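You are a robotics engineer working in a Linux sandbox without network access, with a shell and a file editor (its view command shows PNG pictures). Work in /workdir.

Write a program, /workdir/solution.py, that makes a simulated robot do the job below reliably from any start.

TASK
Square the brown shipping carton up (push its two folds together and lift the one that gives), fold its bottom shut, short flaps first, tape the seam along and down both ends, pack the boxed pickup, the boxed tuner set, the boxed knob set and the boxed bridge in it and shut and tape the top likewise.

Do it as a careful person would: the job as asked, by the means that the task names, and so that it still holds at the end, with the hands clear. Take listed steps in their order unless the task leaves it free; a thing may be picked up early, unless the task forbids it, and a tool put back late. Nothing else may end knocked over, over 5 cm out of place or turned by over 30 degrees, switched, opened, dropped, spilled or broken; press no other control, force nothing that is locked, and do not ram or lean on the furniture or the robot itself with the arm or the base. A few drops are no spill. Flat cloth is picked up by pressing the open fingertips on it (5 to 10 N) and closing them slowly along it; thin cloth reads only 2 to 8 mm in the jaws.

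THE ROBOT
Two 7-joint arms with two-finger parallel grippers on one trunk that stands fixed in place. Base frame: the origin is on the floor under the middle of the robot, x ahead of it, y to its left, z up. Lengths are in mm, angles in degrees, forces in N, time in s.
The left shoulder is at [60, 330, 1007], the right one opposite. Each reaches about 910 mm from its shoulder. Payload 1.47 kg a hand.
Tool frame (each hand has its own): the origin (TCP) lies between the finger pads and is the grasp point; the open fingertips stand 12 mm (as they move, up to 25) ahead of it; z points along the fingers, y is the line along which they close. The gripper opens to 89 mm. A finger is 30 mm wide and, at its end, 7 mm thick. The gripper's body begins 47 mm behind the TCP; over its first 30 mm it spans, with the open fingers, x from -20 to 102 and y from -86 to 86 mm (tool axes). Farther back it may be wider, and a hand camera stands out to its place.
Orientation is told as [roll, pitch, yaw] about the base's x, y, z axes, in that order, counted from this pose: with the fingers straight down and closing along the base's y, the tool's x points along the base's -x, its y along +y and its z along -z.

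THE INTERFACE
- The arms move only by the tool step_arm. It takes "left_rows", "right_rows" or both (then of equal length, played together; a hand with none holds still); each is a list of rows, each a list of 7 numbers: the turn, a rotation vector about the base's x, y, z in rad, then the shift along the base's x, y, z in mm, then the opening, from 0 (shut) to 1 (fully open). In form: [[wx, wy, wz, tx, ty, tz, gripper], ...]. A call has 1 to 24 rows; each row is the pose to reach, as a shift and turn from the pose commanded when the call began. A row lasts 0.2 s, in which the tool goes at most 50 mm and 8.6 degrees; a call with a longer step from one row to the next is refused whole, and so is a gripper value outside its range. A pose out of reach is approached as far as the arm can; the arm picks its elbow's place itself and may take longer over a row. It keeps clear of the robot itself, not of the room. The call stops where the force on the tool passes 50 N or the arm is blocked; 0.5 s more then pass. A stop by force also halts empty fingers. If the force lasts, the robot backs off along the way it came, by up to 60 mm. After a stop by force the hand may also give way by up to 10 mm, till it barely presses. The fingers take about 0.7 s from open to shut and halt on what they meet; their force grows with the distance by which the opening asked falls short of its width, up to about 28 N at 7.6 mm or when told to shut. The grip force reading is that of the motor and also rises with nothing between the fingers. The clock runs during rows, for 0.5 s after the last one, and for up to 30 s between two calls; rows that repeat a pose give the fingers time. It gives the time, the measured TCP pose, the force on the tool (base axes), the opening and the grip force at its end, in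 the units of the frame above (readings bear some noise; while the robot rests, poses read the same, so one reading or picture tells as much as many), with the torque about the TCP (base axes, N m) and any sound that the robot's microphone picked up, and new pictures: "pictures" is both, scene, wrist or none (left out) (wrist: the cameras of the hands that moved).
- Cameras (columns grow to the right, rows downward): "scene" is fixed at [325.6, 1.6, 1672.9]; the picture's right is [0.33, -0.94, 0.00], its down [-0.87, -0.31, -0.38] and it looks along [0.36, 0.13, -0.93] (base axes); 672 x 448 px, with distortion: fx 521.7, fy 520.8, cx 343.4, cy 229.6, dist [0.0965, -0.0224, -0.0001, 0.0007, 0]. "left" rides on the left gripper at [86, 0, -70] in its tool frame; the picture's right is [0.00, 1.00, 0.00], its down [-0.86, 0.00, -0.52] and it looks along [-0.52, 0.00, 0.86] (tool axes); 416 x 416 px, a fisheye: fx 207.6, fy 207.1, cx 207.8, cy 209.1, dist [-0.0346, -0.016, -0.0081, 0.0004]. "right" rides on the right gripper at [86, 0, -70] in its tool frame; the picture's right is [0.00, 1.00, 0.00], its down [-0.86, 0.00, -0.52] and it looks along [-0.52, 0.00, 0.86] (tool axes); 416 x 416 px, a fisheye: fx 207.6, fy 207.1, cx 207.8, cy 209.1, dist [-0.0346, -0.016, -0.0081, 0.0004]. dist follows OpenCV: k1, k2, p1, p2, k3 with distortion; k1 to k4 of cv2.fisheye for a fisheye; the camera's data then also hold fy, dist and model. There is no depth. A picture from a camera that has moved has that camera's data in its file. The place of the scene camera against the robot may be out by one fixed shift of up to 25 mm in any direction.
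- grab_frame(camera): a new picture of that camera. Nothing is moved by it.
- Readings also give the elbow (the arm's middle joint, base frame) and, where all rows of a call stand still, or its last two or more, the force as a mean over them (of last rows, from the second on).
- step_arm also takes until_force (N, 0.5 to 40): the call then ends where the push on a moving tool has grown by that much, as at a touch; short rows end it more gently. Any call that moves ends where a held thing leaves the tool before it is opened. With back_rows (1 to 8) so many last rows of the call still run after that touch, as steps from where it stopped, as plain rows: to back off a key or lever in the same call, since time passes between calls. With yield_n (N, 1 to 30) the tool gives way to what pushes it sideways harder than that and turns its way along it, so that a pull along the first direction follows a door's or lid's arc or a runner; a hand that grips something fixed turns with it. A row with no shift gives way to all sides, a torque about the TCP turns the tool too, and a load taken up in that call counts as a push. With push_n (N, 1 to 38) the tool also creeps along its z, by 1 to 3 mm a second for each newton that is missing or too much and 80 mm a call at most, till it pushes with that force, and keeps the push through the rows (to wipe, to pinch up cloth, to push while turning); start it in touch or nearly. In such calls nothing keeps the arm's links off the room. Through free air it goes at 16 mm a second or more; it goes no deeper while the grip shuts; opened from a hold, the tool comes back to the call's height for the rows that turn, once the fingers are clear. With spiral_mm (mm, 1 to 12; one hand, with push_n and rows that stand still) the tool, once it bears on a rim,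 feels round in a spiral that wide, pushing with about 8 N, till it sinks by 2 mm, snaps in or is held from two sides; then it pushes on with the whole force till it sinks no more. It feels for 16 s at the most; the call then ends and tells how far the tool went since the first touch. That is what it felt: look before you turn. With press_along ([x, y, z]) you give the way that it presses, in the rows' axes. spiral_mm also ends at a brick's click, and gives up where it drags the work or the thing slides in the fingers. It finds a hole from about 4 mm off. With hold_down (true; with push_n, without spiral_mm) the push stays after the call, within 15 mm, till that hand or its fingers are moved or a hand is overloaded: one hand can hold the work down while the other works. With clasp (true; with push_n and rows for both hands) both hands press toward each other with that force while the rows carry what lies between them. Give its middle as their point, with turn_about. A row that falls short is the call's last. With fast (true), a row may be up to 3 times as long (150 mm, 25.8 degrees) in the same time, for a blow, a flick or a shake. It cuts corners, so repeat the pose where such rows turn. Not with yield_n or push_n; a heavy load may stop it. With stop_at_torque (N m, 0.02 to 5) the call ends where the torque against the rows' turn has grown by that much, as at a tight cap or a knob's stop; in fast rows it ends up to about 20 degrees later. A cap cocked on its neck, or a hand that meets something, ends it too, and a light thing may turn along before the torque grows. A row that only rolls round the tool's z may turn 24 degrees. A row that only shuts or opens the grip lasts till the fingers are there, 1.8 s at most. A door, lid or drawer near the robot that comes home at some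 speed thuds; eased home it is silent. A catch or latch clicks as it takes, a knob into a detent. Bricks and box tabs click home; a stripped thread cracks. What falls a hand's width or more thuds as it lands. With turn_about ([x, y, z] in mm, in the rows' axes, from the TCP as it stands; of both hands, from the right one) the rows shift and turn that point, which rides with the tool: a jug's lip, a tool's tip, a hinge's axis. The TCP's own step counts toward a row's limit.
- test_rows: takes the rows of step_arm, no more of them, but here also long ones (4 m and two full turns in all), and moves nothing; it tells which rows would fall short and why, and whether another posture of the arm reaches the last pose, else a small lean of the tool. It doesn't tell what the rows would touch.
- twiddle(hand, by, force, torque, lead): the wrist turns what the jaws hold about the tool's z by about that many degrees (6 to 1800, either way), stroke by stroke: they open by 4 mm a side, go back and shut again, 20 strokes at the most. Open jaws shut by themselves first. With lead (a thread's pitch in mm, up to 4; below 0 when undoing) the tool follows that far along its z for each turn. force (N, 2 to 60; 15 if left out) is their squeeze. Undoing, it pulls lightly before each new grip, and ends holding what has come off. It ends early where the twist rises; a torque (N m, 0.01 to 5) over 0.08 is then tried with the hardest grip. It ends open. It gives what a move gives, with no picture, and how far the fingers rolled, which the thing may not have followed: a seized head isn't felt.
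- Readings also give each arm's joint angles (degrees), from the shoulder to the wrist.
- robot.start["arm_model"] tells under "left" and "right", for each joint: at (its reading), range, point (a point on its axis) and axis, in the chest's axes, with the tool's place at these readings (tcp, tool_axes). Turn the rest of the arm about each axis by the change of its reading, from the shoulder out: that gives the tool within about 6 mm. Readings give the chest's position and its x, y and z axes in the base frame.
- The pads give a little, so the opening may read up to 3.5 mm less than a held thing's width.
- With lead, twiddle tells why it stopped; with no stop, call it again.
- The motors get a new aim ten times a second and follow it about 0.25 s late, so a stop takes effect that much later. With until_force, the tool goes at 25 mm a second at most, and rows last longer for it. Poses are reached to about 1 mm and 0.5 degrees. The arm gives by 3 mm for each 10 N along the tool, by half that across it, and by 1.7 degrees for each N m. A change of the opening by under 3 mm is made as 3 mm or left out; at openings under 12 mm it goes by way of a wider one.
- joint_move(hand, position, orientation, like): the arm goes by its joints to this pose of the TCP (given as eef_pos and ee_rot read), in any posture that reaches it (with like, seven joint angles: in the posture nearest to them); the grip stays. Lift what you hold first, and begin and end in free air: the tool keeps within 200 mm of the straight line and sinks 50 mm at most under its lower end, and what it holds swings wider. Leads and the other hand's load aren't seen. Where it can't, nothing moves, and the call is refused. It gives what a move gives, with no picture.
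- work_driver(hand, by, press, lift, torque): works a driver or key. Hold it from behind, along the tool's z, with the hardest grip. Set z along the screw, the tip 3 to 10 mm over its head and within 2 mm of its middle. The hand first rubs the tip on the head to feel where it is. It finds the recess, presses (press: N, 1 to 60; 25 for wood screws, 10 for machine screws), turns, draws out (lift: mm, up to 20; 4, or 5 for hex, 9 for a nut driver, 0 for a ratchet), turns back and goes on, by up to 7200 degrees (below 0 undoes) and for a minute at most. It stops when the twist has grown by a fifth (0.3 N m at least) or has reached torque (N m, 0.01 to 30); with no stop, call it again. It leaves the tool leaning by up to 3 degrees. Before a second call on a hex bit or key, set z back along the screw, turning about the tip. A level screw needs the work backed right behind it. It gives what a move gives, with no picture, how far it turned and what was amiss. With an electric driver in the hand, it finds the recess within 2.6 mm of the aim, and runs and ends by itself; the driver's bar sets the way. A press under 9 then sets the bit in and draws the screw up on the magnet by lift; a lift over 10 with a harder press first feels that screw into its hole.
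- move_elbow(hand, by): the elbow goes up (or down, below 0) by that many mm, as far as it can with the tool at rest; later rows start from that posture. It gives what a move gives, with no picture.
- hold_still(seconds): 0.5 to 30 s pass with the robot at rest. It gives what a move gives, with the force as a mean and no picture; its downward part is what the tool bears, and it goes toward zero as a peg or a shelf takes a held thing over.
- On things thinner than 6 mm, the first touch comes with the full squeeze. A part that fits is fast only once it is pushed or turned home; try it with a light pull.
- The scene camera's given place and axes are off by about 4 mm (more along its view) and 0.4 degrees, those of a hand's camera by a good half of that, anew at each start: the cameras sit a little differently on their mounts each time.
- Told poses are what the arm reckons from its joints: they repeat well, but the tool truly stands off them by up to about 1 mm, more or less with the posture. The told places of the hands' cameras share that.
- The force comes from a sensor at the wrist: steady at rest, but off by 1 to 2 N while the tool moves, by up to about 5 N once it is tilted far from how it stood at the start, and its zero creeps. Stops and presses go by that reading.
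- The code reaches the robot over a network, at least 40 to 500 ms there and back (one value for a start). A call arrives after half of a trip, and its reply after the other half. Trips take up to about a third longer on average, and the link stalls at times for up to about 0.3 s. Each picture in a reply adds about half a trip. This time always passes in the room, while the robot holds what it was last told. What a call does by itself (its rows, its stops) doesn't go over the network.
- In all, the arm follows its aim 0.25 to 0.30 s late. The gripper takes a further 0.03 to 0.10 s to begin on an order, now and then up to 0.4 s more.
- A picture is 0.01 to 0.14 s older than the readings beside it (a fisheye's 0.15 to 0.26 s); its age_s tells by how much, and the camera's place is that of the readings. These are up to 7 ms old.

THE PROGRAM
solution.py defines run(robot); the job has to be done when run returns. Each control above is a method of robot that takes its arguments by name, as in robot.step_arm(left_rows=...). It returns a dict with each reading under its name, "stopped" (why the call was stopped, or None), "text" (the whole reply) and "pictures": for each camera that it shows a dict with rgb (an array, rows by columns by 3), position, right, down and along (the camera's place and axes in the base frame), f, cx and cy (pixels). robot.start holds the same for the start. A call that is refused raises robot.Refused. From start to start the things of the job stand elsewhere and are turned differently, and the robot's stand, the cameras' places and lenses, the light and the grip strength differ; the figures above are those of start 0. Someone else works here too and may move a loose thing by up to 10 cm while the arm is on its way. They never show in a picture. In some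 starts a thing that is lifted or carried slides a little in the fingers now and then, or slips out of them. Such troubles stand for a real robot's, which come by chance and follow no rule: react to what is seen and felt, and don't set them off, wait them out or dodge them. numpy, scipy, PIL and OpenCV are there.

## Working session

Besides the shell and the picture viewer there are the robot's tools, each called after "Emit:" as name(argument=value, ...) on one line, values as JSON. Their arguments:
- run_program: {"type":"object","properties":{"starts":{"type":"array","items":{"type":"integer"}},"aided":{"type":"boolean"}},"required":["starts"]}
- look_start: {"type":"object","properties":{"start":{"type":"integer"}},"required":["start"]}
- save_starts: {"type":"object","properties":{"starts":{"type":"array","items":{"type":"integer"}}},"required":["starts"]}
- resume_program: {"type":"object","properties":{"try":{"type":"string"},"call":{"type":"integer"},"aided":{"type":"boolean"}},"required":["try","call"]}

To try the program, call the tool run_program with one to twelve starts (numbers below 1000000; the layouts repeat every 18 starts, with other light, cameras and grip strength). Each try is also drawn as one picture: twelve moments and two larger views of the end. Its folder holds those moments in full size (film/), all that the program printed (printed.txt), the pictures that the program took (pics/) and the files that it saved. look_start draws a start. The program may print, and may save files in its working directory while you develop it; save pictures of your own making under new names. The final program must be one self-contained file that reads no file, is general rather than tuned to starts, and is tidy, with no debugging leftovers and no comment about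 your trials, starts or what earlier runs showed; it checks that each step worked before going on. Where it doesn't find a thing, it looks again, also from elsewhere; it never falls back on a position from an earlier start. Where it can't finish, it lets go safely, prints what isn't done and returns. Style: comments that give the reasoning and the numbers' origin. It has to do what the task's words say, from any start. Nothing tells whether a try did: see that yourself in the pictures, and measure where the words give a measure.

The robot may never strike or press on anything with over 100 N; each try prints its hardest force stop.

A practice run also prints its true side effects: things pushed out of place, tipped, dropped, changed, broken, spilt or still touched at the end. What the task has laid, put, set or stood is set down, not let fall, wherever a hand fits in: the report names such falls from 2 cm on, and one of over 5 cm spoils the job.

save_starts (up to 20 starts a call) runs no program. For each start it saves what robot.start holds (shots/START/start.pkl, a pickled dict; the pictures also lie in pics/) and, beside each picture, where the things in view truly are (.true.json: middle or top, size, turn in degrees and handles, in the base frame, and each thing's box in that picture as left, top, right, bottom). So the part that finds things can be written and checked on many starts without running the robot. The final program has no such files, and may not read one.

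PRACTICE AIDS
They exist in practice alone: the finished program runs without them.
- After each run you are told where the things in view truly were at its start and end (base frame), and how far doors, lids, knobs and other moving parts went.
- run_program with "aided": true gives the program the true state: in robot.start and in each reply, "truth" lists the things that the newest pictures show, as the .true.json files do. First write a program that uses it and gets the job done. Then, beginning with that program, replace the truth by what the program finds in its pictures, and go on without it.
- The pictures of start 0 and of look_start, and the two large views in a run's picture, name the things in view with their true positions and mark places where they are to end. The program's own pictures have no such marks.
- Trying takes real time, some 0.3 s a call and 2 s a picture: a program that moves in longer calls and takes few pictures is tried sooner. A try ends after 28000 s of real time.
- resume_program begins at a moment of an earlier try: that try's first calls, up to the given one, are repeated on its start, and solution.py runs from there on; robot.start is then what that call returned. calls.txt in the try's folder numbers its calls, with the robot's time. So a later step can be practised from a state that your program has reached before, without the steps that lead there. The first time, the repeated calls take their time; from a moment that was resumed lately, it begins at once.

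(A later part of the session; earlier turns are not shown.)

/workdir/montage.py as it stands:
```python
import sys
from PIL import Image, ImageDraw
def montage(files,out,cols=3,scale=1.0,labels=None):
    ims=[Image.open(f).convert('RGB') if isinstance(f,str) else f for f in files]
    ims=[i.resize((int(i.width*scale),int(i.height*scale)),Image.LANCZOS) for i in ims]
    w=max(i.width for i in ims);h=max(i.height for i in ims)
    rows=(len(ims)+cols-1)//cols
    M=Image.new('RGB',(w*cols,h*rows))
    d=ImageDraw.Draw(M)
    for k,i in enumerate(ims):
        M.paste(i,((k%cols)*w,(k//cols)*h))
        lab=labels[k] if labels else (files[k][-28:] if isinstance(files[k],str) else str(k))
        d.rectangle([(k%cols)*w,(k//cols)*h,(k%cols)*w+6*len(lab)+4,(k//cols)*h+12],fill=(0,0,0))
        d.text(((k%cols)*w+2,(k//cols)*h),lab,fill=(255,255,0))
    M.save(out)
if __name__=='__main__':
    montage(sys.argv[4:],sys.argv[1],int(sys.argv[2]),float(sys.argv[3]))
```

```bash
cd /workdir && cat src/p0_head.py
```

```text
"""Set up a shipping carton, tape its bottom, pack four boxes and tape its top.

Lengths are in mm, angles in degrees and forces in N, all in the base frame.
A carton's own axes are e (along the seam, away from the robot) and u (across
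it, to the left). Sizes of the carton, the gun, the boxes and the hand were
measured on the things themselves; where they stand is always taken from
pictures.
"""
import contextlib
import itertools
import math
import re
from collections import namedtuple
from functools import partial

import cv2
import numpy as np
from scipy import ndimage
from scipy.spatial.transform import Rotation

X, Y, Z = np.eye(3)
HANDS = {'left': 1, 'right': -1}        # the side of the robot that each is on
OTHER = {'left': 'right', 'right': 'left'}
TABLE = 740.0

# The carton. Flaps hinge on the middle of the 3.5 mm board.
BOARD = 3.5
HALF_LONG, HALF_WIDE, HALF_HIGH = 108.75, 78.25, 50.5   # outside of the walls
LONG_HINGE, LONG_RISE, LONG_FLAP = 76.5, 51.0, 75.0
SHORT_HINGE, SHORT_RISE, SHORT_FLAP = 107.0, 47.0, 77.0
LID = LONG_RISE + BOARD / 2             # middle of the walls to a shut end
ON_FLAPS = TABLE + LONG_RISE + LONG_FLAP    # height of that middle, bottom up
UPRIGHT = TABLE + LID                       # and standing on the taped bottom
FLOOR = TABLE + 7.5                         # two layers of flaps
FLAT_DEEP, FLAT_WIDE = 126.0, 180.0         # half sizes when it lies flat

# The boxes in the order of packing: size, and the end of the carton they go to.
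# Two stacks of equal height (64 mm) leave the most room under the short flaps.
BOXES = {'pickup': ((90, 52, 36), -1), 'tuner set': ((100, 50, 34), 1),
         'knob set': ((75, 45, 30), 1), 'bridge': ((88, 48, 28), -1)}

# The gun, in the axes of the hand that holds it (x to its tip, y to the
# roller's side, z across it), from the grip just behind the roll.
GUN_HALF = 29.0
ROLLER, ROLLER_RADIUS = np.array([183.5, 33.5, 0.0]), 12.0
ROLL, ROLL_RADIUS = np.array([79.5, -26.5, 0.0]), 55.0
HUB = ROLL - 25.5 * Z                   # the middle of the roll's face that the camera sees
HANDLE_END, HANDLE_HALF = -112.0, 12.0


class Trouble(Exception):
    """A step didn't work; the message says what was seen or felt."""


class FellShort(Trouble):
    """An arm didn't reach its pose, though nothing was in its way."""


class Unseen(Trouble):
    """The pictures don't show a thing."""


class Dropped(Trouble):
    """A held thing left the fingers."""

    def __init__(self, message, where):
        super().__init__(message)
        self.where = where


# ------------------------------------------------------------------ geometry

def sin(degrees):
    return math.sin(math.radians(degrees))


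def cos(degrees):
    return math.cos(math.radians(degrees))


def wrap(degrees, period=360):
    return (degrees + period / 2) % period - period / 2


def bearing(v):
    return math.degrees(math.atan2(v[1], v[0]))


def norm(v):
    return float(np.linalg.norm(v))


def unit(v):
    return np.asarray(v, float) / norm(v)


def turn(axis, degrees):
    return Rotation.from_rotvec(unit(axis) * math.radians(degrees)).as_matrix()


def rotation_vector(R):
    return Rotation.from_matrix(R).as_rotvec()


def axes(z, x):
    """The orientation with this z axis and its x as near to `x` as can be."""
    z = unit(z)
    x = unit(x - z * (x @ z))
    return np.column_stack([x, np.cross(z, x), z])


class Place:
    """Where a thing stands on the table: its middle and its turn about z."""

    def __init__(self, x, y, z, yaw):
        self.c, self.yaw = np.array([x, y, z], float), float(yaw)
        self.e = np.array([cos(yaw), sin(yaw), 0.0])
        self.u = np.cross(Z, self.e)
        self.R = np.column_stack([self.e, self.u, Z])

    def __repr__(self):
        return '(%.0f, %.0f) turned %.0f' % (*self.c[:2], self.yaw)

    def at(self, e=0.0, u=0.0, z=0.0):
        return self.c + self.R @ (e, u, z)

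    def raised(self, z):
        return Place(*self.c[:2], z, self.yaw)

    def towards(self, other, share):
        return Place(*(self.c + share * (other.c - self.c)), self.yaw + share * (other.yaw - self.yaw))

    def off(self, other):
        """About how far its corners lie from those at the other place."""
        return norm((self.c - other.c)[:2]) + abs(wrap(self.yaw - other.yaw, 180))

    def corners(self, *half):
        return self.c + np.array(list(itertools.product(*((-h, h) for h in half)))) @ self.R.T

    def gap(self, points, *half):
        """Least distance of the points from a block here (below 0: inside)."""
        over = np.abs((points - self.c) @ self.R)[:, :len(half)] - half
        outside = np.linalg.norm(np.maximum(over, 0), axis=1)
        return float((outside + np.minimum(over.max(axis=1), 0)).min())


class Box(Place):
    """One of the boxes as it rests: its size along e, u and z, and whether its printed top is up."""

    def __init__(self, name, size, printed, place):
        super().__init__(*place.c, place.yaw)
        self.name, self.size, self.printed = name, np.array(size, float), printed

    def at_place(self, place):
        return Box(self.name, self.size, self.printed, place)


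# ------------------------------------------------------------------ the hand

Pose = namedtuple('Pose', 'p R grip', defaults=[None])     # grip None: as it is
JAWS = 89.0
PAD = 15.0      # half the width of a finger


def tip_length(grip):
    """The fingertips swing forward as the jaws close."""
    return float(np.interp(grip, [0, 0.35, 0.7, 1], [25, 24.5, 21.5, 12]))


def leaning(camera_side, lean=0.0, up=Z):
    """Fingers against `up`, the wrist leaning over to the camera's side."""
    side = unit(camera_side)
    return axes(-cos(lean) * up - sin(lean) * side, side)


def tips(point, R, grip, edge=0.0):
    """The fingers' ends at `point`; `edge` picks a place across their width."""
    return Pose(point - R @ (edge, 0, tip_length(grip)), R, grip)


def touching(point, normal, R, grip):
    """The foremost edge of the fingers on the plane through `point`."""
    ahead = PAD * abs(normal @ R[:, 0]) + (JAWS / 2 * grip + 7) * abs(normal @ R[:, 1])
    return tips(point + ahead * normal, R, grip)


def shifted(pose, by, grip=None):
    return Pose(pose.p + by, pose.R, pose.grip if grip is None else grip)


def moved_with(pose, old, new):
    """A pose planned for a thing at `old`, for the same thing at `new`."""
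    R = turn(Z, wrap(new.yaw - old.yaw, 180))
    return Pose(new.c + R @ (pose.p - old.c), R @ pose.R, pose.grip)


def hand_outline(pose):
    """Points on the outside of the hand and the wrist."""
    w = pose.grip * JAWS
    rings = [(15, w / 2 + 7, tip_length(pose.grip)), (15, w / 2 + 13, -15), (8, 52 + 0.42 * w, -50),
             (30, 54, -50), (34, 54, -105), (37, 54, -160), (42, 42, -205), (48, 48, -250)]
    points = [(i * x, j * y, z) for x, y, z in rings for i in (-1, 0, 1) for j in (-1, 0, 1)]
    camera = itertools.product((75, 110), (-13, 13), (-63, -97))
    plug = itertools.product((-58,), (-15, 15), (-80, -118))
    return pose.p + np.array([*points, *camera, *plug]) @ pose.R.T


def from_shoulder(hand, point):
    return point - (60, 330 * HANDS[hand], 1007)


def stretch(hand, pose):
    """Distance from the shoulder to the wrist; the straight arm makes 649.

    The wrist lies 247 behind the TCP and 76 to the side, which the arm turns
    to the shoulder (both from the arm's model).
    """
    z = pose.R[:, 2]
    v = from_shoulder(hand, pose.p - 247 * z)
    return math.hypot(v @ z, norm(np.cross(v, z)) - 76)


def within_reach(hand, pose):
    """The pose, drawn towards the shoulder as far as the reach needs."""
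    home = -unit(from_shoulder(hand, pose.p) * (1, 1, 0))
    while stretch(hand, pose) > 632:
        pose = shifted(pose, 5 * home)
    return pose


def posture(hand, pose):
    """The joint angles that give a pose with the elbow straight up.

    From the arm's model: upper arm and forearm are 297.7 and 351.2 long and
    cranked by 10.2 and 12.7 degrees. The side to which the wrist's offset points
    depends on the forearm's direction, so a few rounds are needed.
    """
    side, x, z = HANDS[hand], pose.R[:, 0], pose.R[:, 2]
    flange = from_shoulder(hand, pose.p - 247 * z)
    forearm = unit(flange) - 0.7 * Z
    for _ in range(4):
        offset = unit(forearm - z * (forearm @ z))
        wrist = flange - 76 * offset
        reach, out = min(max(norm(wrist), 60), 648), unit(wrist * (1, 1, 0))
        at_shoulder, at_wrist = (math.degrees(math.acos((a * a + reach ** 2 - b * b) / (2 * a * reach)))
                                 for a, b in ((297.7, 351.2), (351.2, 297.7)))
        shoulder = bearing((wrist[2], wrist @ out)) - at_shoulder - 10.2
        elbow = at_shoulder + at_wrist + 22.9
        forearm = sin(shoulder + elbow) * out + cos(shoulder + elbow) * Z
    across = np.array([-out[1], out[0], 0])
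    under = cos(shoulder + elbow) * out - sin(shoulder + elbow) * Z
    return [-side * bearing(out), shoulder, 0, elbow, -side * bearing((z @ under, z @ across)),
            math.degrees(math.acos(np.clip(forearm @ z, -1, 1))), side * bearing((x @ offset, pose.R[:, 1] @ offset))]


def strain(hand, pose):
    """Degrees by which a pose comes near the joints' limits or the wrist's singularity."""
    _, shoulder, _, elbow, roll, bend, spin = posture(hand, pose)
    return sum(max(0, over) for over in (-50 - shoulder, elbow - 168, abs(roll) - 155, 16 - bend, abs(spin) - 160,
                                         (stretch(hand, pose) - 610) / 2))


def twist(hand, pose):
    """The camera's side seen from the shoulder: the last joint's angle (limit 175)."""
    return wrap(bearing(pose.R[:, 0]) - bearing(from_shoulder(hand, pose.p)))


class Arms:
    """Turns lists of poses into rows, and keeps track of what was commanded."""

    def __init__(self, robot):
        self.robot, self.now = robot, robot.start
        self.heard = ''
        self.holding = dict.fromkeys(HANDS)     # the name of what each hand holds,
        self.shut_to = dict.fromkeys(HANDS)     # and the width that it read
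        self.clasping = False
        self.sent = {h: self.pose(h) for h in HANDS}
        self.aim = dict(self.sent)      # differs from `sent` only after a stop

    def pose(self, hand):
        turned = Rotation.from_euler('xyz', self.now[hand + '_ee_rot'], degrees=True).as_matrix()
        return Pose(np.array(self.now[hand + '_eef_pos'], float), turned @ np.diag([-1.0, 1.0, -1.0]),
                    min(1.0, self.width(hand) / JAWS))

    def force(self, hand):
        return np.array(self.now[hand + '_ft_force'], float)

    def width(self, hand):
        return self.now[hand + '_grip_width']

    def _call(self, control, **args):
        try:
            self.now = control(**args)
        except self.robot.Refused as refusal:
            raise Trouble('refused: %s' % refusal) from refusal

    def _rows(self, ways, mm, degrees):
        """Even steps along the ways; both hands reach each of their poses together."""
        last = {h: self.sent[h] for h in ways}
        rows = []
        for i in range(max(map(len, ways.values()))):
            goal = {h: way[min(i, len(way) - 1)] for h, way in ways.items()}
            # No move opens a hand that holds something.
            goal = {h: Pose(g.p, g.R, last[h].grip if g.grip is None or self.holding[h] else g.grip) for h, g in goal.items()}
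            spin = {h: rotation_vector(goal[h].R @ last[h].R.T) for h in ways}
            count = max(1, *(math.ceil(max(norm(goal[h].p - last[h].p) / mm,
                                           math.degrees(norm(spin[h])) / degrees)) for h in ways))
            for share in np.arange(1, count + 1) / count:
                rows.append({h: Pose(last[h].p + share * (goal[h].p - last[h].p),
                                     Rotation.from_rotvec(share * spin[h]).as_matrix() @ last[h].R,
                                     goal[h].grip) for h in ways})
            last = goal
        return rows

    def _send(self, rows, until):
        args = {h + '_rows': [[*map(float, rotation_vector(row[h].R @ self.sent[h].R.T)),
                               *map(float, row[h].p - self.sent[h].p), float(row[h].grip)]
                              for row in rows] for h in rows[0]}
        if until:
            args['until_force'] = until
        before = {h: self.pose(h) for h in HANDS}
        self._call(self.robot.step_arm, **args)
        self.heard += ' '.join(re.findall(r'heard:.*', self.now['text']))
        stopped = self.now['stopped']
        row = re.search(r'row (\d+)', stopped or '')
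        done = min(int(row.group(1)), len(rows)) if row else len(rows)
        for h, pose in rows[done - 1].items():
            self.sent[h] = self.aim[h] = pose
        if stopped:
            # A stop sets the command of both hands to where they then were.
            for h in HANDS:
                there = self.pose(h) if h in rows[0] else before[h]
                self.sent[h] = Pose(there.p, there.R, self.sent[h].grip)
                if h in rows[0]:
                    self.aim[h] = self.sent[h]
        return stopped, done

    def move(self, mm=40, degrees=8, until=None, **ways):
        """Move the named hands through their poses, `mm` and `degrees` a row.

        With `until`, a push of that many N ends the move; tells if it did.
        """
        ways = {h: [way] if isinstance(way, Pose) else way for h, way in ways.items()}
        self.heard = ''
        # A hand that only lets go may stay where the thing held it, until it is next moved.
        moving = [h for h, way in ways.items() if any(norm(pose.p - self.sent[h].p) > 0.1 for pose in way)]
        rows = self._rows(ways, mm, degrees) if ways else []
        while rows:
            stopped, done = self._send(rows[:24], until)
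            self._check_held(stopped or '')
            if stopped:
                self._restore([h for h in HANDS if h not in ways])
                if until and 'as was asked' in stopped:
                    return True
                if 'left the tool' not in stopped:
                    raise Trouble(stopped)
                # That stop also comes when an empty hand just ends a push.
                rows = self._rows({h: [row[h] for row in rows[done - 1:]] for h in ways}, max(mm, 10), degrees)
            else:
                self._check_reached(moving)
                rows = rows[done:]
        return False

    def _restore(self, hands):
        """Give a hand that was bearing on something its push back after a stop."""
        for h in hands:
            if norm(self.aim[h].p - self.sent[h].p) > 1.5:
                self._send(self._rows({h: [self.aim[h]]}, 10, 4), None)

    def _check_held(self, stopped):
        for h, thing in self.holding.items():
            if thing and ('left the tool' in stopped and h + ' hand' in stopped or self.width(h) < self.shut_to[h] - 2.5):
                self.holding[h] = None
                raise Dropped('the %s left the %s hand' % (thing, h), self.pose(h).p)

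    def _check_reached(self, hands):
        def short():        # an arm gives by 0.6 mm for each N at the most
            return [h for h in hands if norm(self.pose(h).p - self.sent[h].p) > 5 + 0.9 * norm(self.force(h))]

        if short():         # it may only be late
            self._send([{h: self.sent[h] for h in hands}], None)
        for h in short():
            self.sent[h] = self.aim[h] = self.pose(h)._replace(grip=self.sent[h].grip)
            raise FellShort('the %s hand fell short of its pose' % h)

    def both(self, way, **options):
        """Move both hands alike; `way` gives the poses for side 1 (left) or -1."""
        return self.move(**{h: way(side) for h, side in HANDS.items()}, **options)

    def grip(self, hand, grip):
        self.move(**{hand: shifted(self.aim[hand], 0, grip)})
        self.shut_to[hand] = self.width(hand)

    def swing(self, hand, goal):
        """The way to `goal` within reach, turning the wrist round the side that its joint allows."""
        start, way = self.aim[hand], []
        turned = twist(hand, goal) - twist(hand, start)
        count = math.ceil(max(abs(turned) / 31, norm(goal.p - start.p) / 155))
        for share in np.arange(1, count) / max(count, 1):
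            p = start.p + share * (goal.p - start.p)
            heading = twist(hand, start) + share * turned + bearing(from_shoulder(hand, p))
            z = start.R[:, 2] + share * (goal.R[:, 2] - start.R[:, 2])
            way.append(within_reach(hand, Pose(p, axes(z, turn(Z, heading) @ X), goal.grip)))
        return way + [goal]

    def lift_elbows(self):
        """Rows let an elbow drift outwards, which brings a leaning hand in line with its forearm. The tool stays at rest."""
        for hand in HANDS:
            if abs(self.now[hand + '_joint angles'][2]) > 15:
                self._call(self.robot.move_elbow, hand=hand, by=200)

    def folded_over(self, hand):
        """Whether the wrist has passed through its straight posture and bends the wrong way."""
        return self.now[hand + '_joint angles'][5] < 0

    def reset_posture(self, hand):
        """Undo the drift of all joints. The tool strays meanwhile, so it has to be in free air."""
        pose = self.aim[hand]
        if np.abs(np.subtract(self.now[hand + '_joint angles'], posture(hand, pose))).max() > 25:
            self.joint_move(hand, pose)

    def joint_move(self, hand, pose):
        angles = Rotation.from_matrix(pose.R @ np.diag([-1.0, 1.0, -1.0])).as_euler('xyz', degrees=True)
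        self._call(self.robot.joint_move, hand=hand, position=pose.p.tolist(), orientation=angles.tolist(),
                   like=[float(a) for a in posture(hand, pose)])
        self.sent[hand] = self.aim[hand] = self.pose(hand)._replace(grip=self.sent[hand].grip)
```

```bash
cd /workdir && ls runs/088_start543 && ls runs/088_start543/pics | wc -l && cat tmp/t122.py && grep -n "" runs/088_start543/calls.txt | sed -n 1,5p; wc -l runs/088_start543/calls.txt
```

```text
calls.txt
film
film.png
pics
printed.txt
solution.py
210
import sys; sys.path.insert(0,'/workdir/tmp')
from un import *
r=Run(sys.argv[1]); C=[l.split() for l in open(r.d+'/calls.txt')]
G=[i for i,c in enumerate(C) if c[-1]=='grab_frame']; F=[n for n in r.F if n>0]
print(len(G),len(F))
for i,n in zip(G,F):
    if float(sys.argv[2])<float(C[i][1])<float(sys.argv[3]):
        P=tl(cam.load(r.F[n])); print(C[i][0],C[i][1],n,os.path.basename(r.F[n])[4],P.p.round(),P.R[:,2].round(1),'then',[round(float(C[k+1][1])-float(C[k][1]),1) for k in range(i,min(i+12,len(C)-1)) if all(C[j][-1]!='grab_frame' for j in range(i+1,k+2))])
1:1 6.0 s joint_move
2:2 11.8 s joint_move
3:3 12.7 s step_arm
4:4 12.9 s grab_frame
5:5 13.3 s grab_frame
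355 runs/088_start543/calls.txt
```

```bash
cd /workdir && ./py tmp/t122.py 088_start543 380 640; cat tmp/un.py; cat tmp/sv.py
```

```text
102 102
207 397.3 244 l [ 520.  199. 1060.] [ 0. -0. -1.] then []
208 397.6 245 r [ 520. -199. 1060.] [-0. -0. -1.] then [6.6, 2.0]
211 406.4 248 l [ 600.  149. 1059.] [ 0.4 -0.  -0.9] then []
212 406.7 249 r [ 600. -149. 1060.] [ 0.4  0.  -0.9] then [5.8, 1.6]
215 414.3 253 l [ 560.  418. 1060.] [ 0.4  0.  -0.9] then []
216 414.6 254 r [ 560. -419. 1059.] [ 0.4  0.  -0.9] then [6.0]
218 420.8 256 l [ 430.  298. 1060.] [-0.  0. -1.] then []
219 421.1 257 r [ 430. -299. 1060.] [ 0. -0. -1.] then [5.9]
221 427.1 259 l [ 505.  242. 1061.] [-0.  0. -1.] then []
222 427.4 260 r [ 505. -157. 1060.] [-0. -0. -1.] then [6.9]
224 434.5 263 l [ 585.  191. 1060.] [ 0.4 -0.  -0.9] then []
225 434.8 264 r [ 585. -107. 1059.] [ 0.4  0.  -0.9] then [6.0]
227 441.0 266 l [ 545.  462. 1061.] [ 0.4  0.  -0.9] then []
228 441.3 267 r [ 544. -377. 1060.] [ 0.4  0.  -0.9] then [5.9]
230 447.4 269 l [ 414.  341. 1061.] [-0.  0. -1.] then []
231 447.7 270 r [ 414. -257. 1060.] [-0. -0. -1.] then []
232 452.0 271 l [ 414.  341. 1061.] [-0. -0. -1.] then []
233 452.3 272 r [ 414. -257. 1060.] [-0. -0. -1.] then [3.3]
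235 455.8 274 l [ 486.  172. 1060.] [-0. -0. -1.] then []
236 456.0 275 r [ 485. -228. 1060.] [-0. -0. -1.] then [6.6, 1.4]
239 464.2 279 l [ 565.  121. 1060.] [ 0.4  0.  -0.9] then []
240 464.5 280 r [ 566. -178. 1060.] [ 0.4 -0.  -0.9] then [5.9]
242 470.6 282 l [ 526.  391. 1060.] [ 0.4  0.  -0.9] then []
243 470.8 283 r [ 526. -448. 1060.] [ 0.4 -0.  -0.9] then [6.0]
245 477.0 285 l [ 395.  270. 1060.] [-0.  0. -1.] then []
246 477.2 286 r [ 396. -328. 1059.] [-0. -0. -1.] then [5.4, 2.7, 1.4]
250 486.9 290 r [ 687. -203.  890.] [-0. -0. -1.] then [2.0]
252 489.0 293 r [ 687. -203.  808.] [-0. -0. -1.] then [1.6, 1.9, 1.8, 2.9, 4.2]
258 501.6 299 l [ 361.  343. 1023.] [ 0.  -0.3 -0.9] then []
259 501.8 300 r [ 393.  116. 1000.] [-0. -0. -1.] then [1.7, 6.0, 1.1, 1.6, 1.1, 1.3, 1.3, 2.8]
268 518.9 310 l [ 361.  343. 1023.] [ 0.  -0.3 -0.9] then []
269 519.2 311 r [ 393.  116. 1000.] [ 0. -0. -1.] then [4.5]
271 523.9 313 l [ 424.  216. 1008.] [ 0.  -0.4 -0.9] then []
272 524.2 314 r [ 425.   17. 1007.] [-0.   0.4 -0.9] then [5.9, 1.1, 2.5, 3.3, 3.7, 2.1, 1.0, 2.6, 3.3, 2.6, 1.8, 4.6]
285 558.9 328 l [ 424.  213. 1008.] [-0.  -0.4 -0.9] then []
286 559.1 329 r [ 424.   16. 1008.] [ 0.   0.4 -0.9] then [4.1, 1.9, 3.5, 1.7, 1.9, 3.5, 1.7, 2.5, 1.4]
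296 581.5 340 l [ 425.  214. 1009.] [-0.  -0.4 -0.9] then []
297 581.8 341 r [ 422.   16. 1008.] [ 0.   0.4 -0.9] then [2.8]
299 584.7 343 l [ 425.  212. 1007.] [-0.  -0.4 -0.9] then []
300 585.0 344 r [ 423.   14. 1007.] [ 0.   0.4 -0.9] then [3.7, 2.3]
303 591.2 347 l [369. 110. 864.] [ 0.4 -0.6 -0.7] then []
304 591.5 348 r [ 423.   14. 1007.] [ 0.   0.4 -0.9] then [4.0, 0.9]
307 596.5 351 r [ 381. -276.  919.] [ 0.  0. -1.] then [1.8]
309 598.5 353 r [ 352. -273.  836.] [ 0.  0. -1.] then [1.3, 2.7, 1.3, 5.5, 1.5]
315 611.0 360 r [ 338. -282.  943.] [0.1 1.  0. ] then [4.5]
317 615.7 362 r [615.  90. 980.] [0. 1. 0.] then [1.4]
319 617.3 364 r [633. 110. 968.] [0. 1. 0.] then [2.4, 1.9, 5.5, 2.1]
324 629.4 369 r [ 409.  114. 1035.] [0. 1. 0.] then [3.1, 4.9, 1.8, 1.5, 0.9, 3.7, 1.1, 1.5, 0.9, 1.5, 1.7, 1.5]
"""views from unaided runs"""
import sys; sys.path.insert(0,'/workdir/tmp')
from ev import *
import cam, warnings; warnings.simplefilter('ignore')
a=np.radians(31.2); MR=np.array([(0,1,0),(-np.cos(a),0,-np.sin(a)),(-np.sin(a),0,np.cos(a))]).T
def tl(p,grip=1.):
    R=np.column_stack([p[k] for k in ('right','down','along')])@MR.T
    return S.Pose(p['position']-R@(86,0,-70),R,grip)
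class Run:
    def __init__(s,r):
        s.d=glob.glob('/workdir/runs/%s*'%r)[0]
        s.F={int(os.path.basename(f).split('_')[0]):f for f in glob.glob(s.d+'/pics/*.png') if 'scene' not in f}
        s.F=dict(sorted(s.F.items())); s.m={}; s.c={}
        for h in S.HANDS:
            p=next(p for p in (cam.load(f) for n,f in s.F.items() if h in os.path.basename(f)) if np.linalg.norm(np.abs(tl(p).p)-(520,200,1060))<4); P=tl(p)
            f,_=S.fit([S.View(p)],S.hand_strokes(),P,(9,9,9,0,0,0),step=1.5); s.m[h]=(P.p-f.p)@P.R
            s.c[h]=S.mat_colour(S.View(p,S.hand_parts(P),P.R@s.m[h]))
    def view(s,n,hide=(),grip=1.):
        p=cam.load(s.F[n]); h='left' if 'left' in os.path.basename(s.F[n]) else 'right'; P=tl(p,grip)
        w=S.View(p,S.hand_parts(P)+list(hide),P.R@s.m[h],s.c[h]); w.rgb=p['rgb']; w.tool=P; return w
from ds import *
import un
SV=pickle.load(open('tmp/surveys.pkl','rb'))
for o in SV:
    for h in o['mount']: MOUNT[o['vs'][0]['run'],h]=o['mount'][h]; CAST[o['vs'][0]['run'],h]=o['cast'][h]
def tbox(T,n):
    t=T.get('boxed '+n)
    if not t: return None
    l,w,h=S.BOXES[n][0]; z=t['centre'][2]-740
    if abs(z-h/2)<2.5: size=(l,w,h)
    elif abs(z-w/2)<2.5 and t['tilt']>80: size=(l,h,w)
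    else: return None
    if CN in T and T[CN]['centre'][2]>780 and CN+' inside' in T and true_carton(T).gap(np.array([t['centre']]),S.HALF_LONG,S.HALF_WIDE)<0: return None
    return S.Box(n,size,True,S.Place(*t['centre'],t['yaw']))
def cases(step=1,off=0):
    for o in SV[off::step]:
        T=o['T']; N={**o['vs'][0]['T'],**o['vs'][1]['T']}
        hide=[true_carton(T).corners(S.HALF_LONG,S.HALF_WIDE,S.LONG_RISE+S.LONG_FLAP)] if CN in T and T[CN]['centre'][2]>780 and CN+' inside' in T else []
        yield f"{name(o['run'])}@{o['vs'][0]['now']['time']:.0f}v{o['k']}",[view(v,hide=hide) for v in o['vs']],o['area'],true_gun(T),{n:tbox(N,n) for n in S.BOXES},T
def hard():
    for run,ids,c,true in (('073_start516',(359,360,363,364,367,368,371,372),S.Place(490,-20,S.UPRIGHT,-13),S.Box('bridge',(88,28,48),True,S.Place(656,-112,764,79))),
                       ('061_start334',(396,397,399,400,402,403,405,406),S.Place(481,49,S.UPRIGHT,-6),S.Box('bridge',S.BOXES['bridge'][0],True,S.Place(628,-156,754,-88)))):
        r=un.Run(run); hide=[c.corners(S.HALF_LONG,S.HALF_WIDE,126)]; V=[r.view(n,hide) for n in ids]
        first=[k for k,f in r.F.items() if np.linalg.norm(np.abs(un.tl(un.cam.load(f)).p)-(520,200,1060))<4][2:4]
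        b=S.find_bench([r.view(k) for k in first]); gun=S.find_gun(V[:2],b.area)
        for k in range(4): yield f'{run}v{k}',V[2*k:2*k+2],b.area,gun,{'bridge':true},{}
def near(g,t,d=10,a=12): return np.linalg.norm((g.c-t.c)[:2])<d and abs(S.wrap(g.yaw-t.yaw,180))<a
```

```bash
cd /workdir && cat src/p2_plan.py && sed -n '/^# -* the boxes/,$p' src/p3_steps.py
```

```text
# ------------------------------------------------------------------ planning

def block_outline(place, long, wide):
    """Points round a block's footprint."""
    steps = np.linspace(-0.5, 0.5, 7)
    return np.array([place.at(a * long, b * wide) for a in steps for b in steps if 0.5 in (abs(a), abs(b))])


def gun_outline(gun):
    """Points round the gun as it lies: handle, roll and head (u is the roll's side)."""
    handle = [(e, u) for e in np.linspace(HANDLE_END, 20, 8) for u in (-HANDLE_HALF, HANDLE_HALF)]
    roll = [(ROLL[0] + ROLL_RADIUS * cos(a), -ROLL[1] + ROLL_RADIUS * sin(a)) for a in range(0, 360, 20)]
    head = [(140, 15), (175, 0), (195, -33), (183, -46), (140, -25)]
    return np.array([gun.at(e, u) for e, u in handle + roll + head])


def packing_pose(carton):
    """The most that packing asks of an arm: a box above the flaps at the far end."""
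    return entry_pose(stack_pose(carton, *BOXES['tuner set'], FLOOR, 14), FLOOR)


def cheapest(places, quick, slow):
    """The place with the least sum of two costs; the slow one is only worked out where it can matter."""
    best, least = None, math.inf
    for cost, place in sorted(((quick(place), place) for place in places), key=lambda pair: pair[0]):
        if cost >= least:
            break
        cost += slow(place)
        if cost < least:
            best, least = place, cost
    return best


class Bench:
    """What stands on the table, as last seen."""

    def __init__(self, mat, leaflet):
        # The table ends 25 mm before the mat and 20 to its right; to its left lie loose guitar parts.
        self.front, self.left = mat.c[0] - MAT_DEEP, mat.c[1] + MAT_WIDE
        self.area = (self.front - 25, mat.c[1] - MAT_WIDE - 20), (max(leaflet.c[0], mat.c[0] + MAT_DEEP) + 30, self.left + 170)
        self.leaflet = leaflet
        self.gun, self.boxes = None, dict.fromkeys(BOXES)       # the boxes that are still to be packed

    def before_leaflet(self, points):
        """The room between points and the leaflet. It leans back, and is 424 wide with nothing to its right."""
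        to_foot = self.leaflet.c - points
        return np.min(np.maximum(to_foot @ (self.leaflet.e - 0.2 * Z), to_foot @ self.leaflet.u - 240))

    def box_outlines(self, but=None):
        return [block_outline(box, *box.size[:2]) for name, box in self.boxes.items() if name != but]

    def mistaken(self, unseen):
        """The boxes that were seen in one and the same place; the narrowest is 45 wide."""
        seen = [box for name, box in self.boxes.items() if name not in unseen]
        return [box.name for box in seen if sum(norm(box.c - other.c) < 35 for other in seen) > 1]

    def squaring_place(self, flat, mirror, goal):
        """The nearest place where the fingers have room at both folds."""
        outlines = [gun_outline(self.gun), *self.box_outlines()]

        def crowding(place):
            corners = block_outline(place, 2 * HALF_HIGH, 2 * FLAT_WIDE + 80)
            total = 0.02 * place.off(flat) + 4 * (place.off(flat) > 1)
            total += max(0, 3 - flat.towards(place, 0.5).gap(outlines[0], FLAT_DEEP, FLAT_WIDE))
            for outline in outlines:
                # A finger stands 8 mm off its fold and is 30 wide; the pair spans 90.
                room = min(place.gap(outline, FLAT_DEEP, FLAT_WIDE), place.gap(outline, 45, FLAT_WIDE + 40))
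                total += float(np.interp(room, [-200, 3, 6, 20], [410, 6, 2, 0]))
            total += max(0, self.front + 20 - corners[:, 0].min())      # flaps may overhang, walls not
            total += 0.3 * max(0, corners[:, 1].max() - self.left - 100)
            return total + 0.5 * max(0, abs(place.yaw + 5) - 15)

        def awkwardness(place):
            total = sum(strain(hand, beside_fold(place, side, 120)) for hand, side in HANDS.items())
            total += self.tightness(tips(place.at(0, -65 * mirror, 20), leaning(-mirror * place.u, 32), 0.7, -PAD))
            return 0.3 * (total + pitches(*(lying_place(place, mirror), goal)[::mirror])[0])

        return cheapest((Place(flat.c[0] + dx, flat.c[1] + dy, TABLE, flat.yaw + turned)
                         for dx in range(-120, 41, 10) for dy in range(-90, 91, 10)
                         for turned in (0, -20, -10, -5, 5, 10, 20)), crowding, awkwardness)

    def standing_places(self, z):
        places = (Place(x, y, z, yaw) for x in range(360, 601, 10) for y in range(-160, 201, 10)
                  for yaw in (-18, -12, -6, 0))
        return [place for place in places if place.c[0] > self.front + 90 and place.c[1] < self.left]

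    def taping_place(self, z, now=None):
        """Where the gun reaches both ends of the carton; it stays where it is `now` if that will do."""
        gun, boxes = gun_outline(self.gun), self.box_outlines()

        def crowding(place):
            total = max(0, 95 - place.gap(gun, HALF_LONG, HALF_WIDE))
            for box in boxes:
                gap = place.gap(box, HALF_LONG, HALF_WIDE)
                total += max(0, 30 - gap) + 0.05 * max(0, 75 - gap)
            total += max(0, self.front + HALF_LONG - place.c[0]) + max(0, 255 - self.before_leaflet(place.raised(TABLE).c))
            total += max(0, place.c[1] + 60 - self.left) - 4 * (place is now)
            return total + 0.01 * abs(place.c[1] - 30) + 0.01 * abs(place.c[0] - 500) + 0.1 * abs(place.yaw + 6)

        def awkwardness(place):
            rollers = ((HALF_LONG + 25, LID + 12, FAR_PITCH), (-HALF_LONG - 12, LID + 12, NEAR_PITCH),
                       (-HALF_LONG - 12, LID - 50, NEAR_PITCH), (-HALF_LONG - 32, LID + 50, 55))
            total = sum(strain('right', gun_pose(place.at(e, 0, up), place.e, pitch)) for e, up, pitch in rollers) / 2
            total += strain('left', holding_pose(place, 50))
            if self.boxes:
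                cost, back, _ = pitches(place, place)
                total += cost + self.tightness(*map(clasp(place.raised(UPRIGHT + 20), back, HALF_WIDE + 25), (1, -1)))
                total += sum(strain(hand, packing_pose(place)) for hand in HANDS)
            return 0.3 * total

        return cheapest(self.standing_places(z) + ([now] if now else []), crowding, awkwardness)

    def packing_place(self, name, carton):
        """Where to slide the carton so that a box can be fetched, or None."""
        gun, boxes = gun_outline(self.gun), np.vstack(self.box_outlines())
        box = self.boxes[name].c[None]

        def cost(place):
            return 0.2 * place.off(carton) - min(230, place.gap(box, HALF_LONG, HALF_WIDE))

        free = (place for place in sorted(self.standing_places(UPRIGHT), key=cost)
                if place.gap(gun, HALF_LONG, HALF_WIDE) > 50
                and min(carton.towards(place, k / 5).gap(boxes, HALF_LONG, HALF_WIDE) for k in range(1, 6)) > 8)
        return next((place for place in itertools.islice(free, 0, 200, 20) if self.way_to(name, place)), None)

    def way_to(self, name, carton):
        """(hand, pose, None) to grasp a box, (hand, pose, last pose) to slide it first, or None.

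        Leaning jaws reach farther, but hold a box by its edges only. So it is rather slid to
        where they can be upright. Only if no such `neat` way is free may the jaws lean, and
        may a box be slid so that it nudges another.
        """
        for neat in (True, False):
            grasp = self.pick(self.boxes[name], carton, neat)
            way = (*grasp[1:], None) if grasp and grasp[0] > 4 else self.pull(name, carton, neat)
            if way:
                return way
        return None

    def hand_room(self, pose, carton=None, but=None):
        """How far the hand stays from all but the box, or the gun's handle, that it goes for."""
        points = hand_outline(pose)
        gaps = [Place(*self.gun.at(ROLL[0], -ROLL[1]), self.gun.yaw).gap(points, 52, 55, GUN_HALF),
                self.before_leaflet(points)]
        gaps += [box.gap(points, *box.size / 2) for name, box in self.boxes.items() if name != but]
        if but != 'gun':
            gaps.append(Place(*self.gun.at(42, -14), self.gun.yaw).gap(points, 154, 31, GUN_HALF))
        if carton:
            gaps.append(carton.gap(points, HALF_LONG + 3, HALF_WIDE + 3, LONG_RISE + LONG_FLAP))
        return min(gaps)

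    def gun_is_ready(self, carton):
        """Whether the gun lies so that the right hand can roll it up for work."""
        gun = self.gun
        return (abs(wrap(gun.yaw)) < 30 and (carton.c - gun.c) @ carton.u > HALF_WIDE + 100
                and norm(from_shoulder('right', gun.c)[:2]) < 615)

    def way_to_gun(self, carton):
        """(grasp, goal) to bring a gun that isn't ready to the table's right edge, or None."""
        gun, ways = self.gun, []
        # With its camera away from the tip, the hand can't turn it all the way at one go.
        for (camera, yaw), lean in itertools.product(((1, 5), (-1, 40)), (0, 18, -18, 35, -35)):
            pose = Pose(gun.c + 3 * Z, leaning(camera * gun.e, lean), 0.6)
            room = min(self.hand_room(pose, carton, 'gun'), hand_outline(pose)[9:, 2].min() - TABLE)
            if room > 2 and stretch('right', pose) < 630 and abs(twist('right', pose)) < 150:
                goal = Place(np.clip(self.front + 150, 430, 480), self.area[0][1] + 95, gun.c[2], yaw)
                ways.append(((pose, goal), 10 * camera - abs(lean)))
        return best_of(ways, -math.inf) if (gun.c - carton.c) @ carton.u < 0 else None

    def tightness(self, *poses):
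        """A cost for poses of a hand that have less than 15 mm of room."""
        return sum(2 * max(0, 15 - self.hand_room(pose)) for pose in poses)

    def pick(self, box, carton, neat):
        """(room, hand, pose) of the best grasp across the box, or None."""
        long, wide, high = box.size
        best = None
        # Over 12 degrees, the higher finger would miss the box's side.
        for hand, side, lean in itertools.product(HANDS, (1, -1), (0,) if neat else (0, 6, 12)):
            home = -unit(from_shoulder(hand, box.c) * (1, 1, 0))
            R = turn(np.cross(Z, home), lean) @ leaning(side * box.e)
            pose = tips(box.at(side * (HAND_BACK - long / 2), 0, high / 2 - GRIP_DEPTH), R, wide / JAWS)
            pose = Pose(pose.p, R, (wide + 20) / JAWS)
            if stretch(hand, pose) < 634 and abs(twist(hand, pose)) < 165 and stretch(hand, packing_pose(carton)) < 638:
                room = self.hand_room(pose, carton, box.name)
                merit = min(room, 20) - 0.3 * lean - 0.005 * stretch(hand, pose)
                if best is None or merit > best[0]:
                    best = merit, room, hand, pose
        return best and best[1:]

    def slides(self, name, carton, neat):
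        """(cost, shift) of the twelve best ways to slide a box towards where it can be grasped.

        It goes 90 mm at a time, since a hand that leans for reach soon comes in line with its forearm.
        """
        box, found = self.boxes[name], []
        others = np.vstack([gun_outline(self.gun), block_outline(carton, 2 * HALF_LONG, 2 * HALF_WIDE),
                            *self.box_outlines(but=name)])
        for far, way in itertools.product(range(30, 271, 30), range(0, 360, 20)):
            along = turn(Z, way) @ X
            goal = Place(*(box.c + far * along), box.yaw)
            tight = min(box.towards(goal, k / 6).gap(others, *box.size[:2] / 2) for k in range(1, 7))
            inside = self.front + 50 < goal.c[0] and goal.c[1] < max(box.c[1], self.left + 40)
            grasp = inside and (tight > 6 or not neat) and self.pick(box.at_place(goal), carton, neat)
            if grasp and grasp[0] > 6:
                # A box lags behind the fingers by up to 8 mm, so the grasp should have reach to spare.
                cost = 0.1 * far - min(grasp[0], 20) + 2 * max(0, 6 - tight) + max(0, stretch(*grasp[1:]) - 624)
                found.append((cost, min(far, 90) * along))
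        return sorted(found, key=lambda slide: slide[0])[:12]

    def pull(self, name, carton, neat):
        """(hand, first pose, last pose) to slide a box by its top's middle or its near end, or None."""
        box, ways = self.boxes[name], []
        long, _, high = box.size
        slides = self.slides(name, carton, neat)
        for hand, lean, heading, off in itertools.product(HANDS, range(0, 56, 5), range(-135, 136, 45), (0, long / 2 - 22)):
            home = -unit(from_shoulder(hand, box.c) * (1, 1, 0))
            R = turn(np.cross(Z, home), lean) @ leaning(turn(Z, heading) @ -home)
            first = touching(box.at(math.copysign(off, home @ box.e), 0, high / 2), Z, R, 0.0)
            if stretch(hand, first) < 638:
                ways += [(cost + 0.2 * lean + 0.02 * abs(heading) + 0.5 * off, hand, first, shifted(first, shift))
                         for cost, shift in slides]

        def awkwardness(way):
            _, hand, first, last = way
            poses = first, shifted(first, (last.p - first.p) / 2), last
            room = min(self.hand_room(pose, carton, name) for pose in poses)
            reach = max(stretch(hand, pose) for pose in poses)
            if room < 5 or reach > 638:
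                return math.inf
            # With the hand nearly in line with its forearm, the arm strays from its way.
            bend = min(posture(hand, pose)[5] for pose in poses)
            return max(0, 25 - room) + 2 * max(0, 24 - bend) + 0.2 * max(0, reach - 612)

        best = cheapest(ways, lambda way: way[0], awkwardness)
        return best and best[1:]


def find_bench(views):
    mat = find_mat(views)
    # Without the leaflet in sight, nothing is planned far beyond the mat.
    return mat and Bench(mat, find_leaflet(views, mat) or Place(*mat.at(MAT_DEEP + 50), 0))
# ------------------------------------------------------------------ the boxes

GRIP_DEPTH = 15     # the knuckles of a hand that sets a box on the floor are then level with the hinges
HAND_BACK = 60      # a box's end sticks out this far behind the fingers, just beyond the hand's back
INSIDE_LONG = HALF_LONG - BOARD
CEILING = UPRIGHT + SHORT_RISE - BOARD / 2      # the underside of the shut short flaps
CARRY_HEIGHT = 1000.0


def slide_box(arms, hand, first, last):
    """Press on a box's top and take it along."""
    free = arms.force(hand)
    arms.move(mm=5, **{hand: shifted(first, -2 * Z)})
    press(arms, hand, Z, 6, free, 2.2)
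    arms.move(mm=12, **{hand: shifted(arms.aim[hand], last.p - first.p)})
    arms.move(**{hand: [shifted(last, 20 * Z), over(hand, last)]})


def over(hand, pose, height=CARRY_HEIGHT):
    return within_reach(hand, shifted(pose, (height - pose.p[2]) * Z))


def grasp_box(arms, hand, box, grasp):
    wide = box.size[1]
    if arms.move(mm=5, until=5, **{hand: grasp}):
        raise Trouble('the fingers came down on the ' + box.name)
    arms.grip(hand, (wide - 5.5) / JAWS)        # about 20 N, which spares the thin card
    if abs(arms.width(hand) - wide) > 3.5:
        arms.grip(hand, grasp.grip)
        raise Trouble('the jaws did not find the ' + box.name)
    arms.holding[hand] = box.name
    lifted = Pose(grasp.p, grasp.R)
    arms.move(mm=25, **{hand: [shifted(lifted, 60 * Z), over(hand, lifted)]})


def return_box(arms, hand, grasp):
    """Set a held box down where it was taken."""
    held = Pose(grasp.p, grasp.R)
    arms.move(**{hand: over(hand, arms.aim[hand])})
    arms.move(**{hand: arms.swing(hand, over(hand, held)) + [shifted(held, 40 * Z)]})
    arms.move(mm=5, until=5, **{hand: shifted(held, -3 * Z)})
    arms.holding[hand] = None
    arms.grip(hand, grasp.grip)


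def stack_pose(carton, size, end, level, gap):
    """The hand's pose that sets a box on `level`, `gap` from the wall at that end.

    The camera is over the carton's middle. Between the rigid walls the knuckles
    let the jaws open to 54 mm, and to 57 with the hand 14 degrees askew, which
    the 52 mm pickup needs to come free.
    """
    _, wide, high = size
    skew = 14 if wide > 51 else 0
    point = carton.at(end * (INSIDE_LONG - gap - HAND_BACK * cos(skew) - wide / 2 * sin(skew)))
    point[2] = level + high - GRIP_DEPTH
    R = leaning(turn(Z, skew) @ (-end * carton.e))
    return Pose(tips(point, R, wide / JAWS).p, R)


def entry_pose(seat, level):
    """Over the seat, with the box 12 mm above the open flaps."""
    return shifted(seat, (UPRIGHT + LONG_RISE + LONG_FLAP + 12 - level) * Z)


def set_box(arms, hand, box, carton, end, level, slack):
    """Lower the box until it is borne, at most `slack` over `level`, and let go.

    Tells on what level it rests, or None if it met something higher up and is still held.
    """
    wide = box.size[1]
    clear = stack_pose(carton, box.size, end, level, 14)
    # The two lower boxes leave 10 mm between them only if each lies against its end
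    # wall. So each is moved up to the wall, which at worst pushes the carton a little.
    seat = stack_pose(carton, box.size, end, level, -2 if level < FLOOR + 10 else 5)
    arms.move(mm=20, **{hand: entry_pose(clear, level)})
    if not arms.move(mm=8, until=6, **{hand: shifted(clear, max(FLOOR + 50 - level, 15) * Z)}):
        arms.move(mm=5, **{hand: shifted(seat, max(FLOOR + 46 - level, 12) * Z)})
        arms.move(mm=5, until=6, **{hand: shifted(seat, -12 * Z)})
    short = arms.pose(hand).p[2] - seat.p[2]
    if short > slack:
        arms.move(mm=15, **{hand: entry_pose(arms.aim[hand], level + short)})
        return None
    arms.holding[hand] = None
    arms.grip(hand, (wide + 3.3) / JAWS)
    arms.move(mm=8, **{hand: shifted(arms.aim[hand], 24 * Z)})
    # Once the fingers are over the box they shut, which draws the knuckles in from the flaps.
    arms.grip(hand, min(0.3, (wide - 8) / JAWS))
    if arms.width(hand) > wide - 5:
        arms.holding[hand] = box.name
        raise Trouble('the %s came up with the fingers' % box.name)
    arms.move(mm=20, **{hand: [shifted(arms.aim[hand], -14 * end * carton.e + 20 * Z), over(hand, clear)]})
    # Up to 14 mm come from the box sitting lower in the jaws, not from what it rests on.
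    return level + short * (short > 14)
```

```bash
cd /workdir && P=runs/088_start543/pics; ./py tmp/t122.py 088_start543 340 400; ./py montage.py tmp/a.png 4 1.0 $P/244_* $P/245_* $P/248_* $P/249_* $P/253_* $P/254_* $P/256_* $P/257_* $P/260_* $P/264_* $P/275_* $P/280_*; ls $P | sed -n 1,8p
```

```text
102 102
181 340.7 215 l [ 451.  115. 1000.] [-0.  0. -1.] then []
182 341.0 216 r [ 361. -110. 1022.] [-0.   0.3 -0.9] then [1.8, 6.0, 1.5, 3.0, 1.1, 1.3, 1.3, 2.9]
191 360.1 226 l [ 451.  115. 1000.] [-0. -0. -1.] then []
192 360.4 227 r [ 361. -110. 1022.] [-0.   0.3 -0.9] then [6.4, 3.9, 2.7, 2.1]
197 375.7 233 r [562. -87. 890.] [-0. -0. -1.] then [1.6]
199 377.5 235 r [562. -87. 811.] [-0. -0. -1.] then [1.4, 2.0, 1.7, 3.5, 4.1, 4.9, 2.0]
207 397.3 244 l [ 520.  199. 1060.] [ 0. -0. -1.] then []
208 397.6 245 r [ 520. -199. 1060.] [-0. -0. -1.] then [6.6, 2.0]
000_left.json
000_left.png
000_right.json
000_right.png
000_scene.json
000_scene.png
006_left.json
006_left.pngTraceback (most recent call last):
  File "/workdir/montage.py", line 17, in <module>
    montage(sys.argv[4:],sys.argv[1],int(sys.argv[2]),float(sys.argv[3]))
    ~~~~~~~^^^^^^^^^^^^^^^^^^^^^^^^^^^^^^^^^^^^^^^^^^^^^^^^^^^^^^^^^^^^^^
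  File "/workdir/montage.py", line 4, in montage
    ims=[Image.open(f).convert('RGB') if isinstance(f,str) else f for f in files]
         ~~~~~~~~~~^^^
    raise UnidentifiedImageError(msg)
PIL.UnidentifiedImageError: cannot identify image file 'runs/088_start543/pics/244_left.json'
```

```bash
cd /workdir && P=runs/088_start543/pics; ./py montage.py tmp/a.png 4 1.0 $P/244_*png $P/245_*png $P/248_*png $P/249_*png $P/253_*png $P/254_*png $P/256_*png $P/257_*png $P/260_*png $P/264_*png $P/275_*png $P/280_*png
```

```text
(no output)
```

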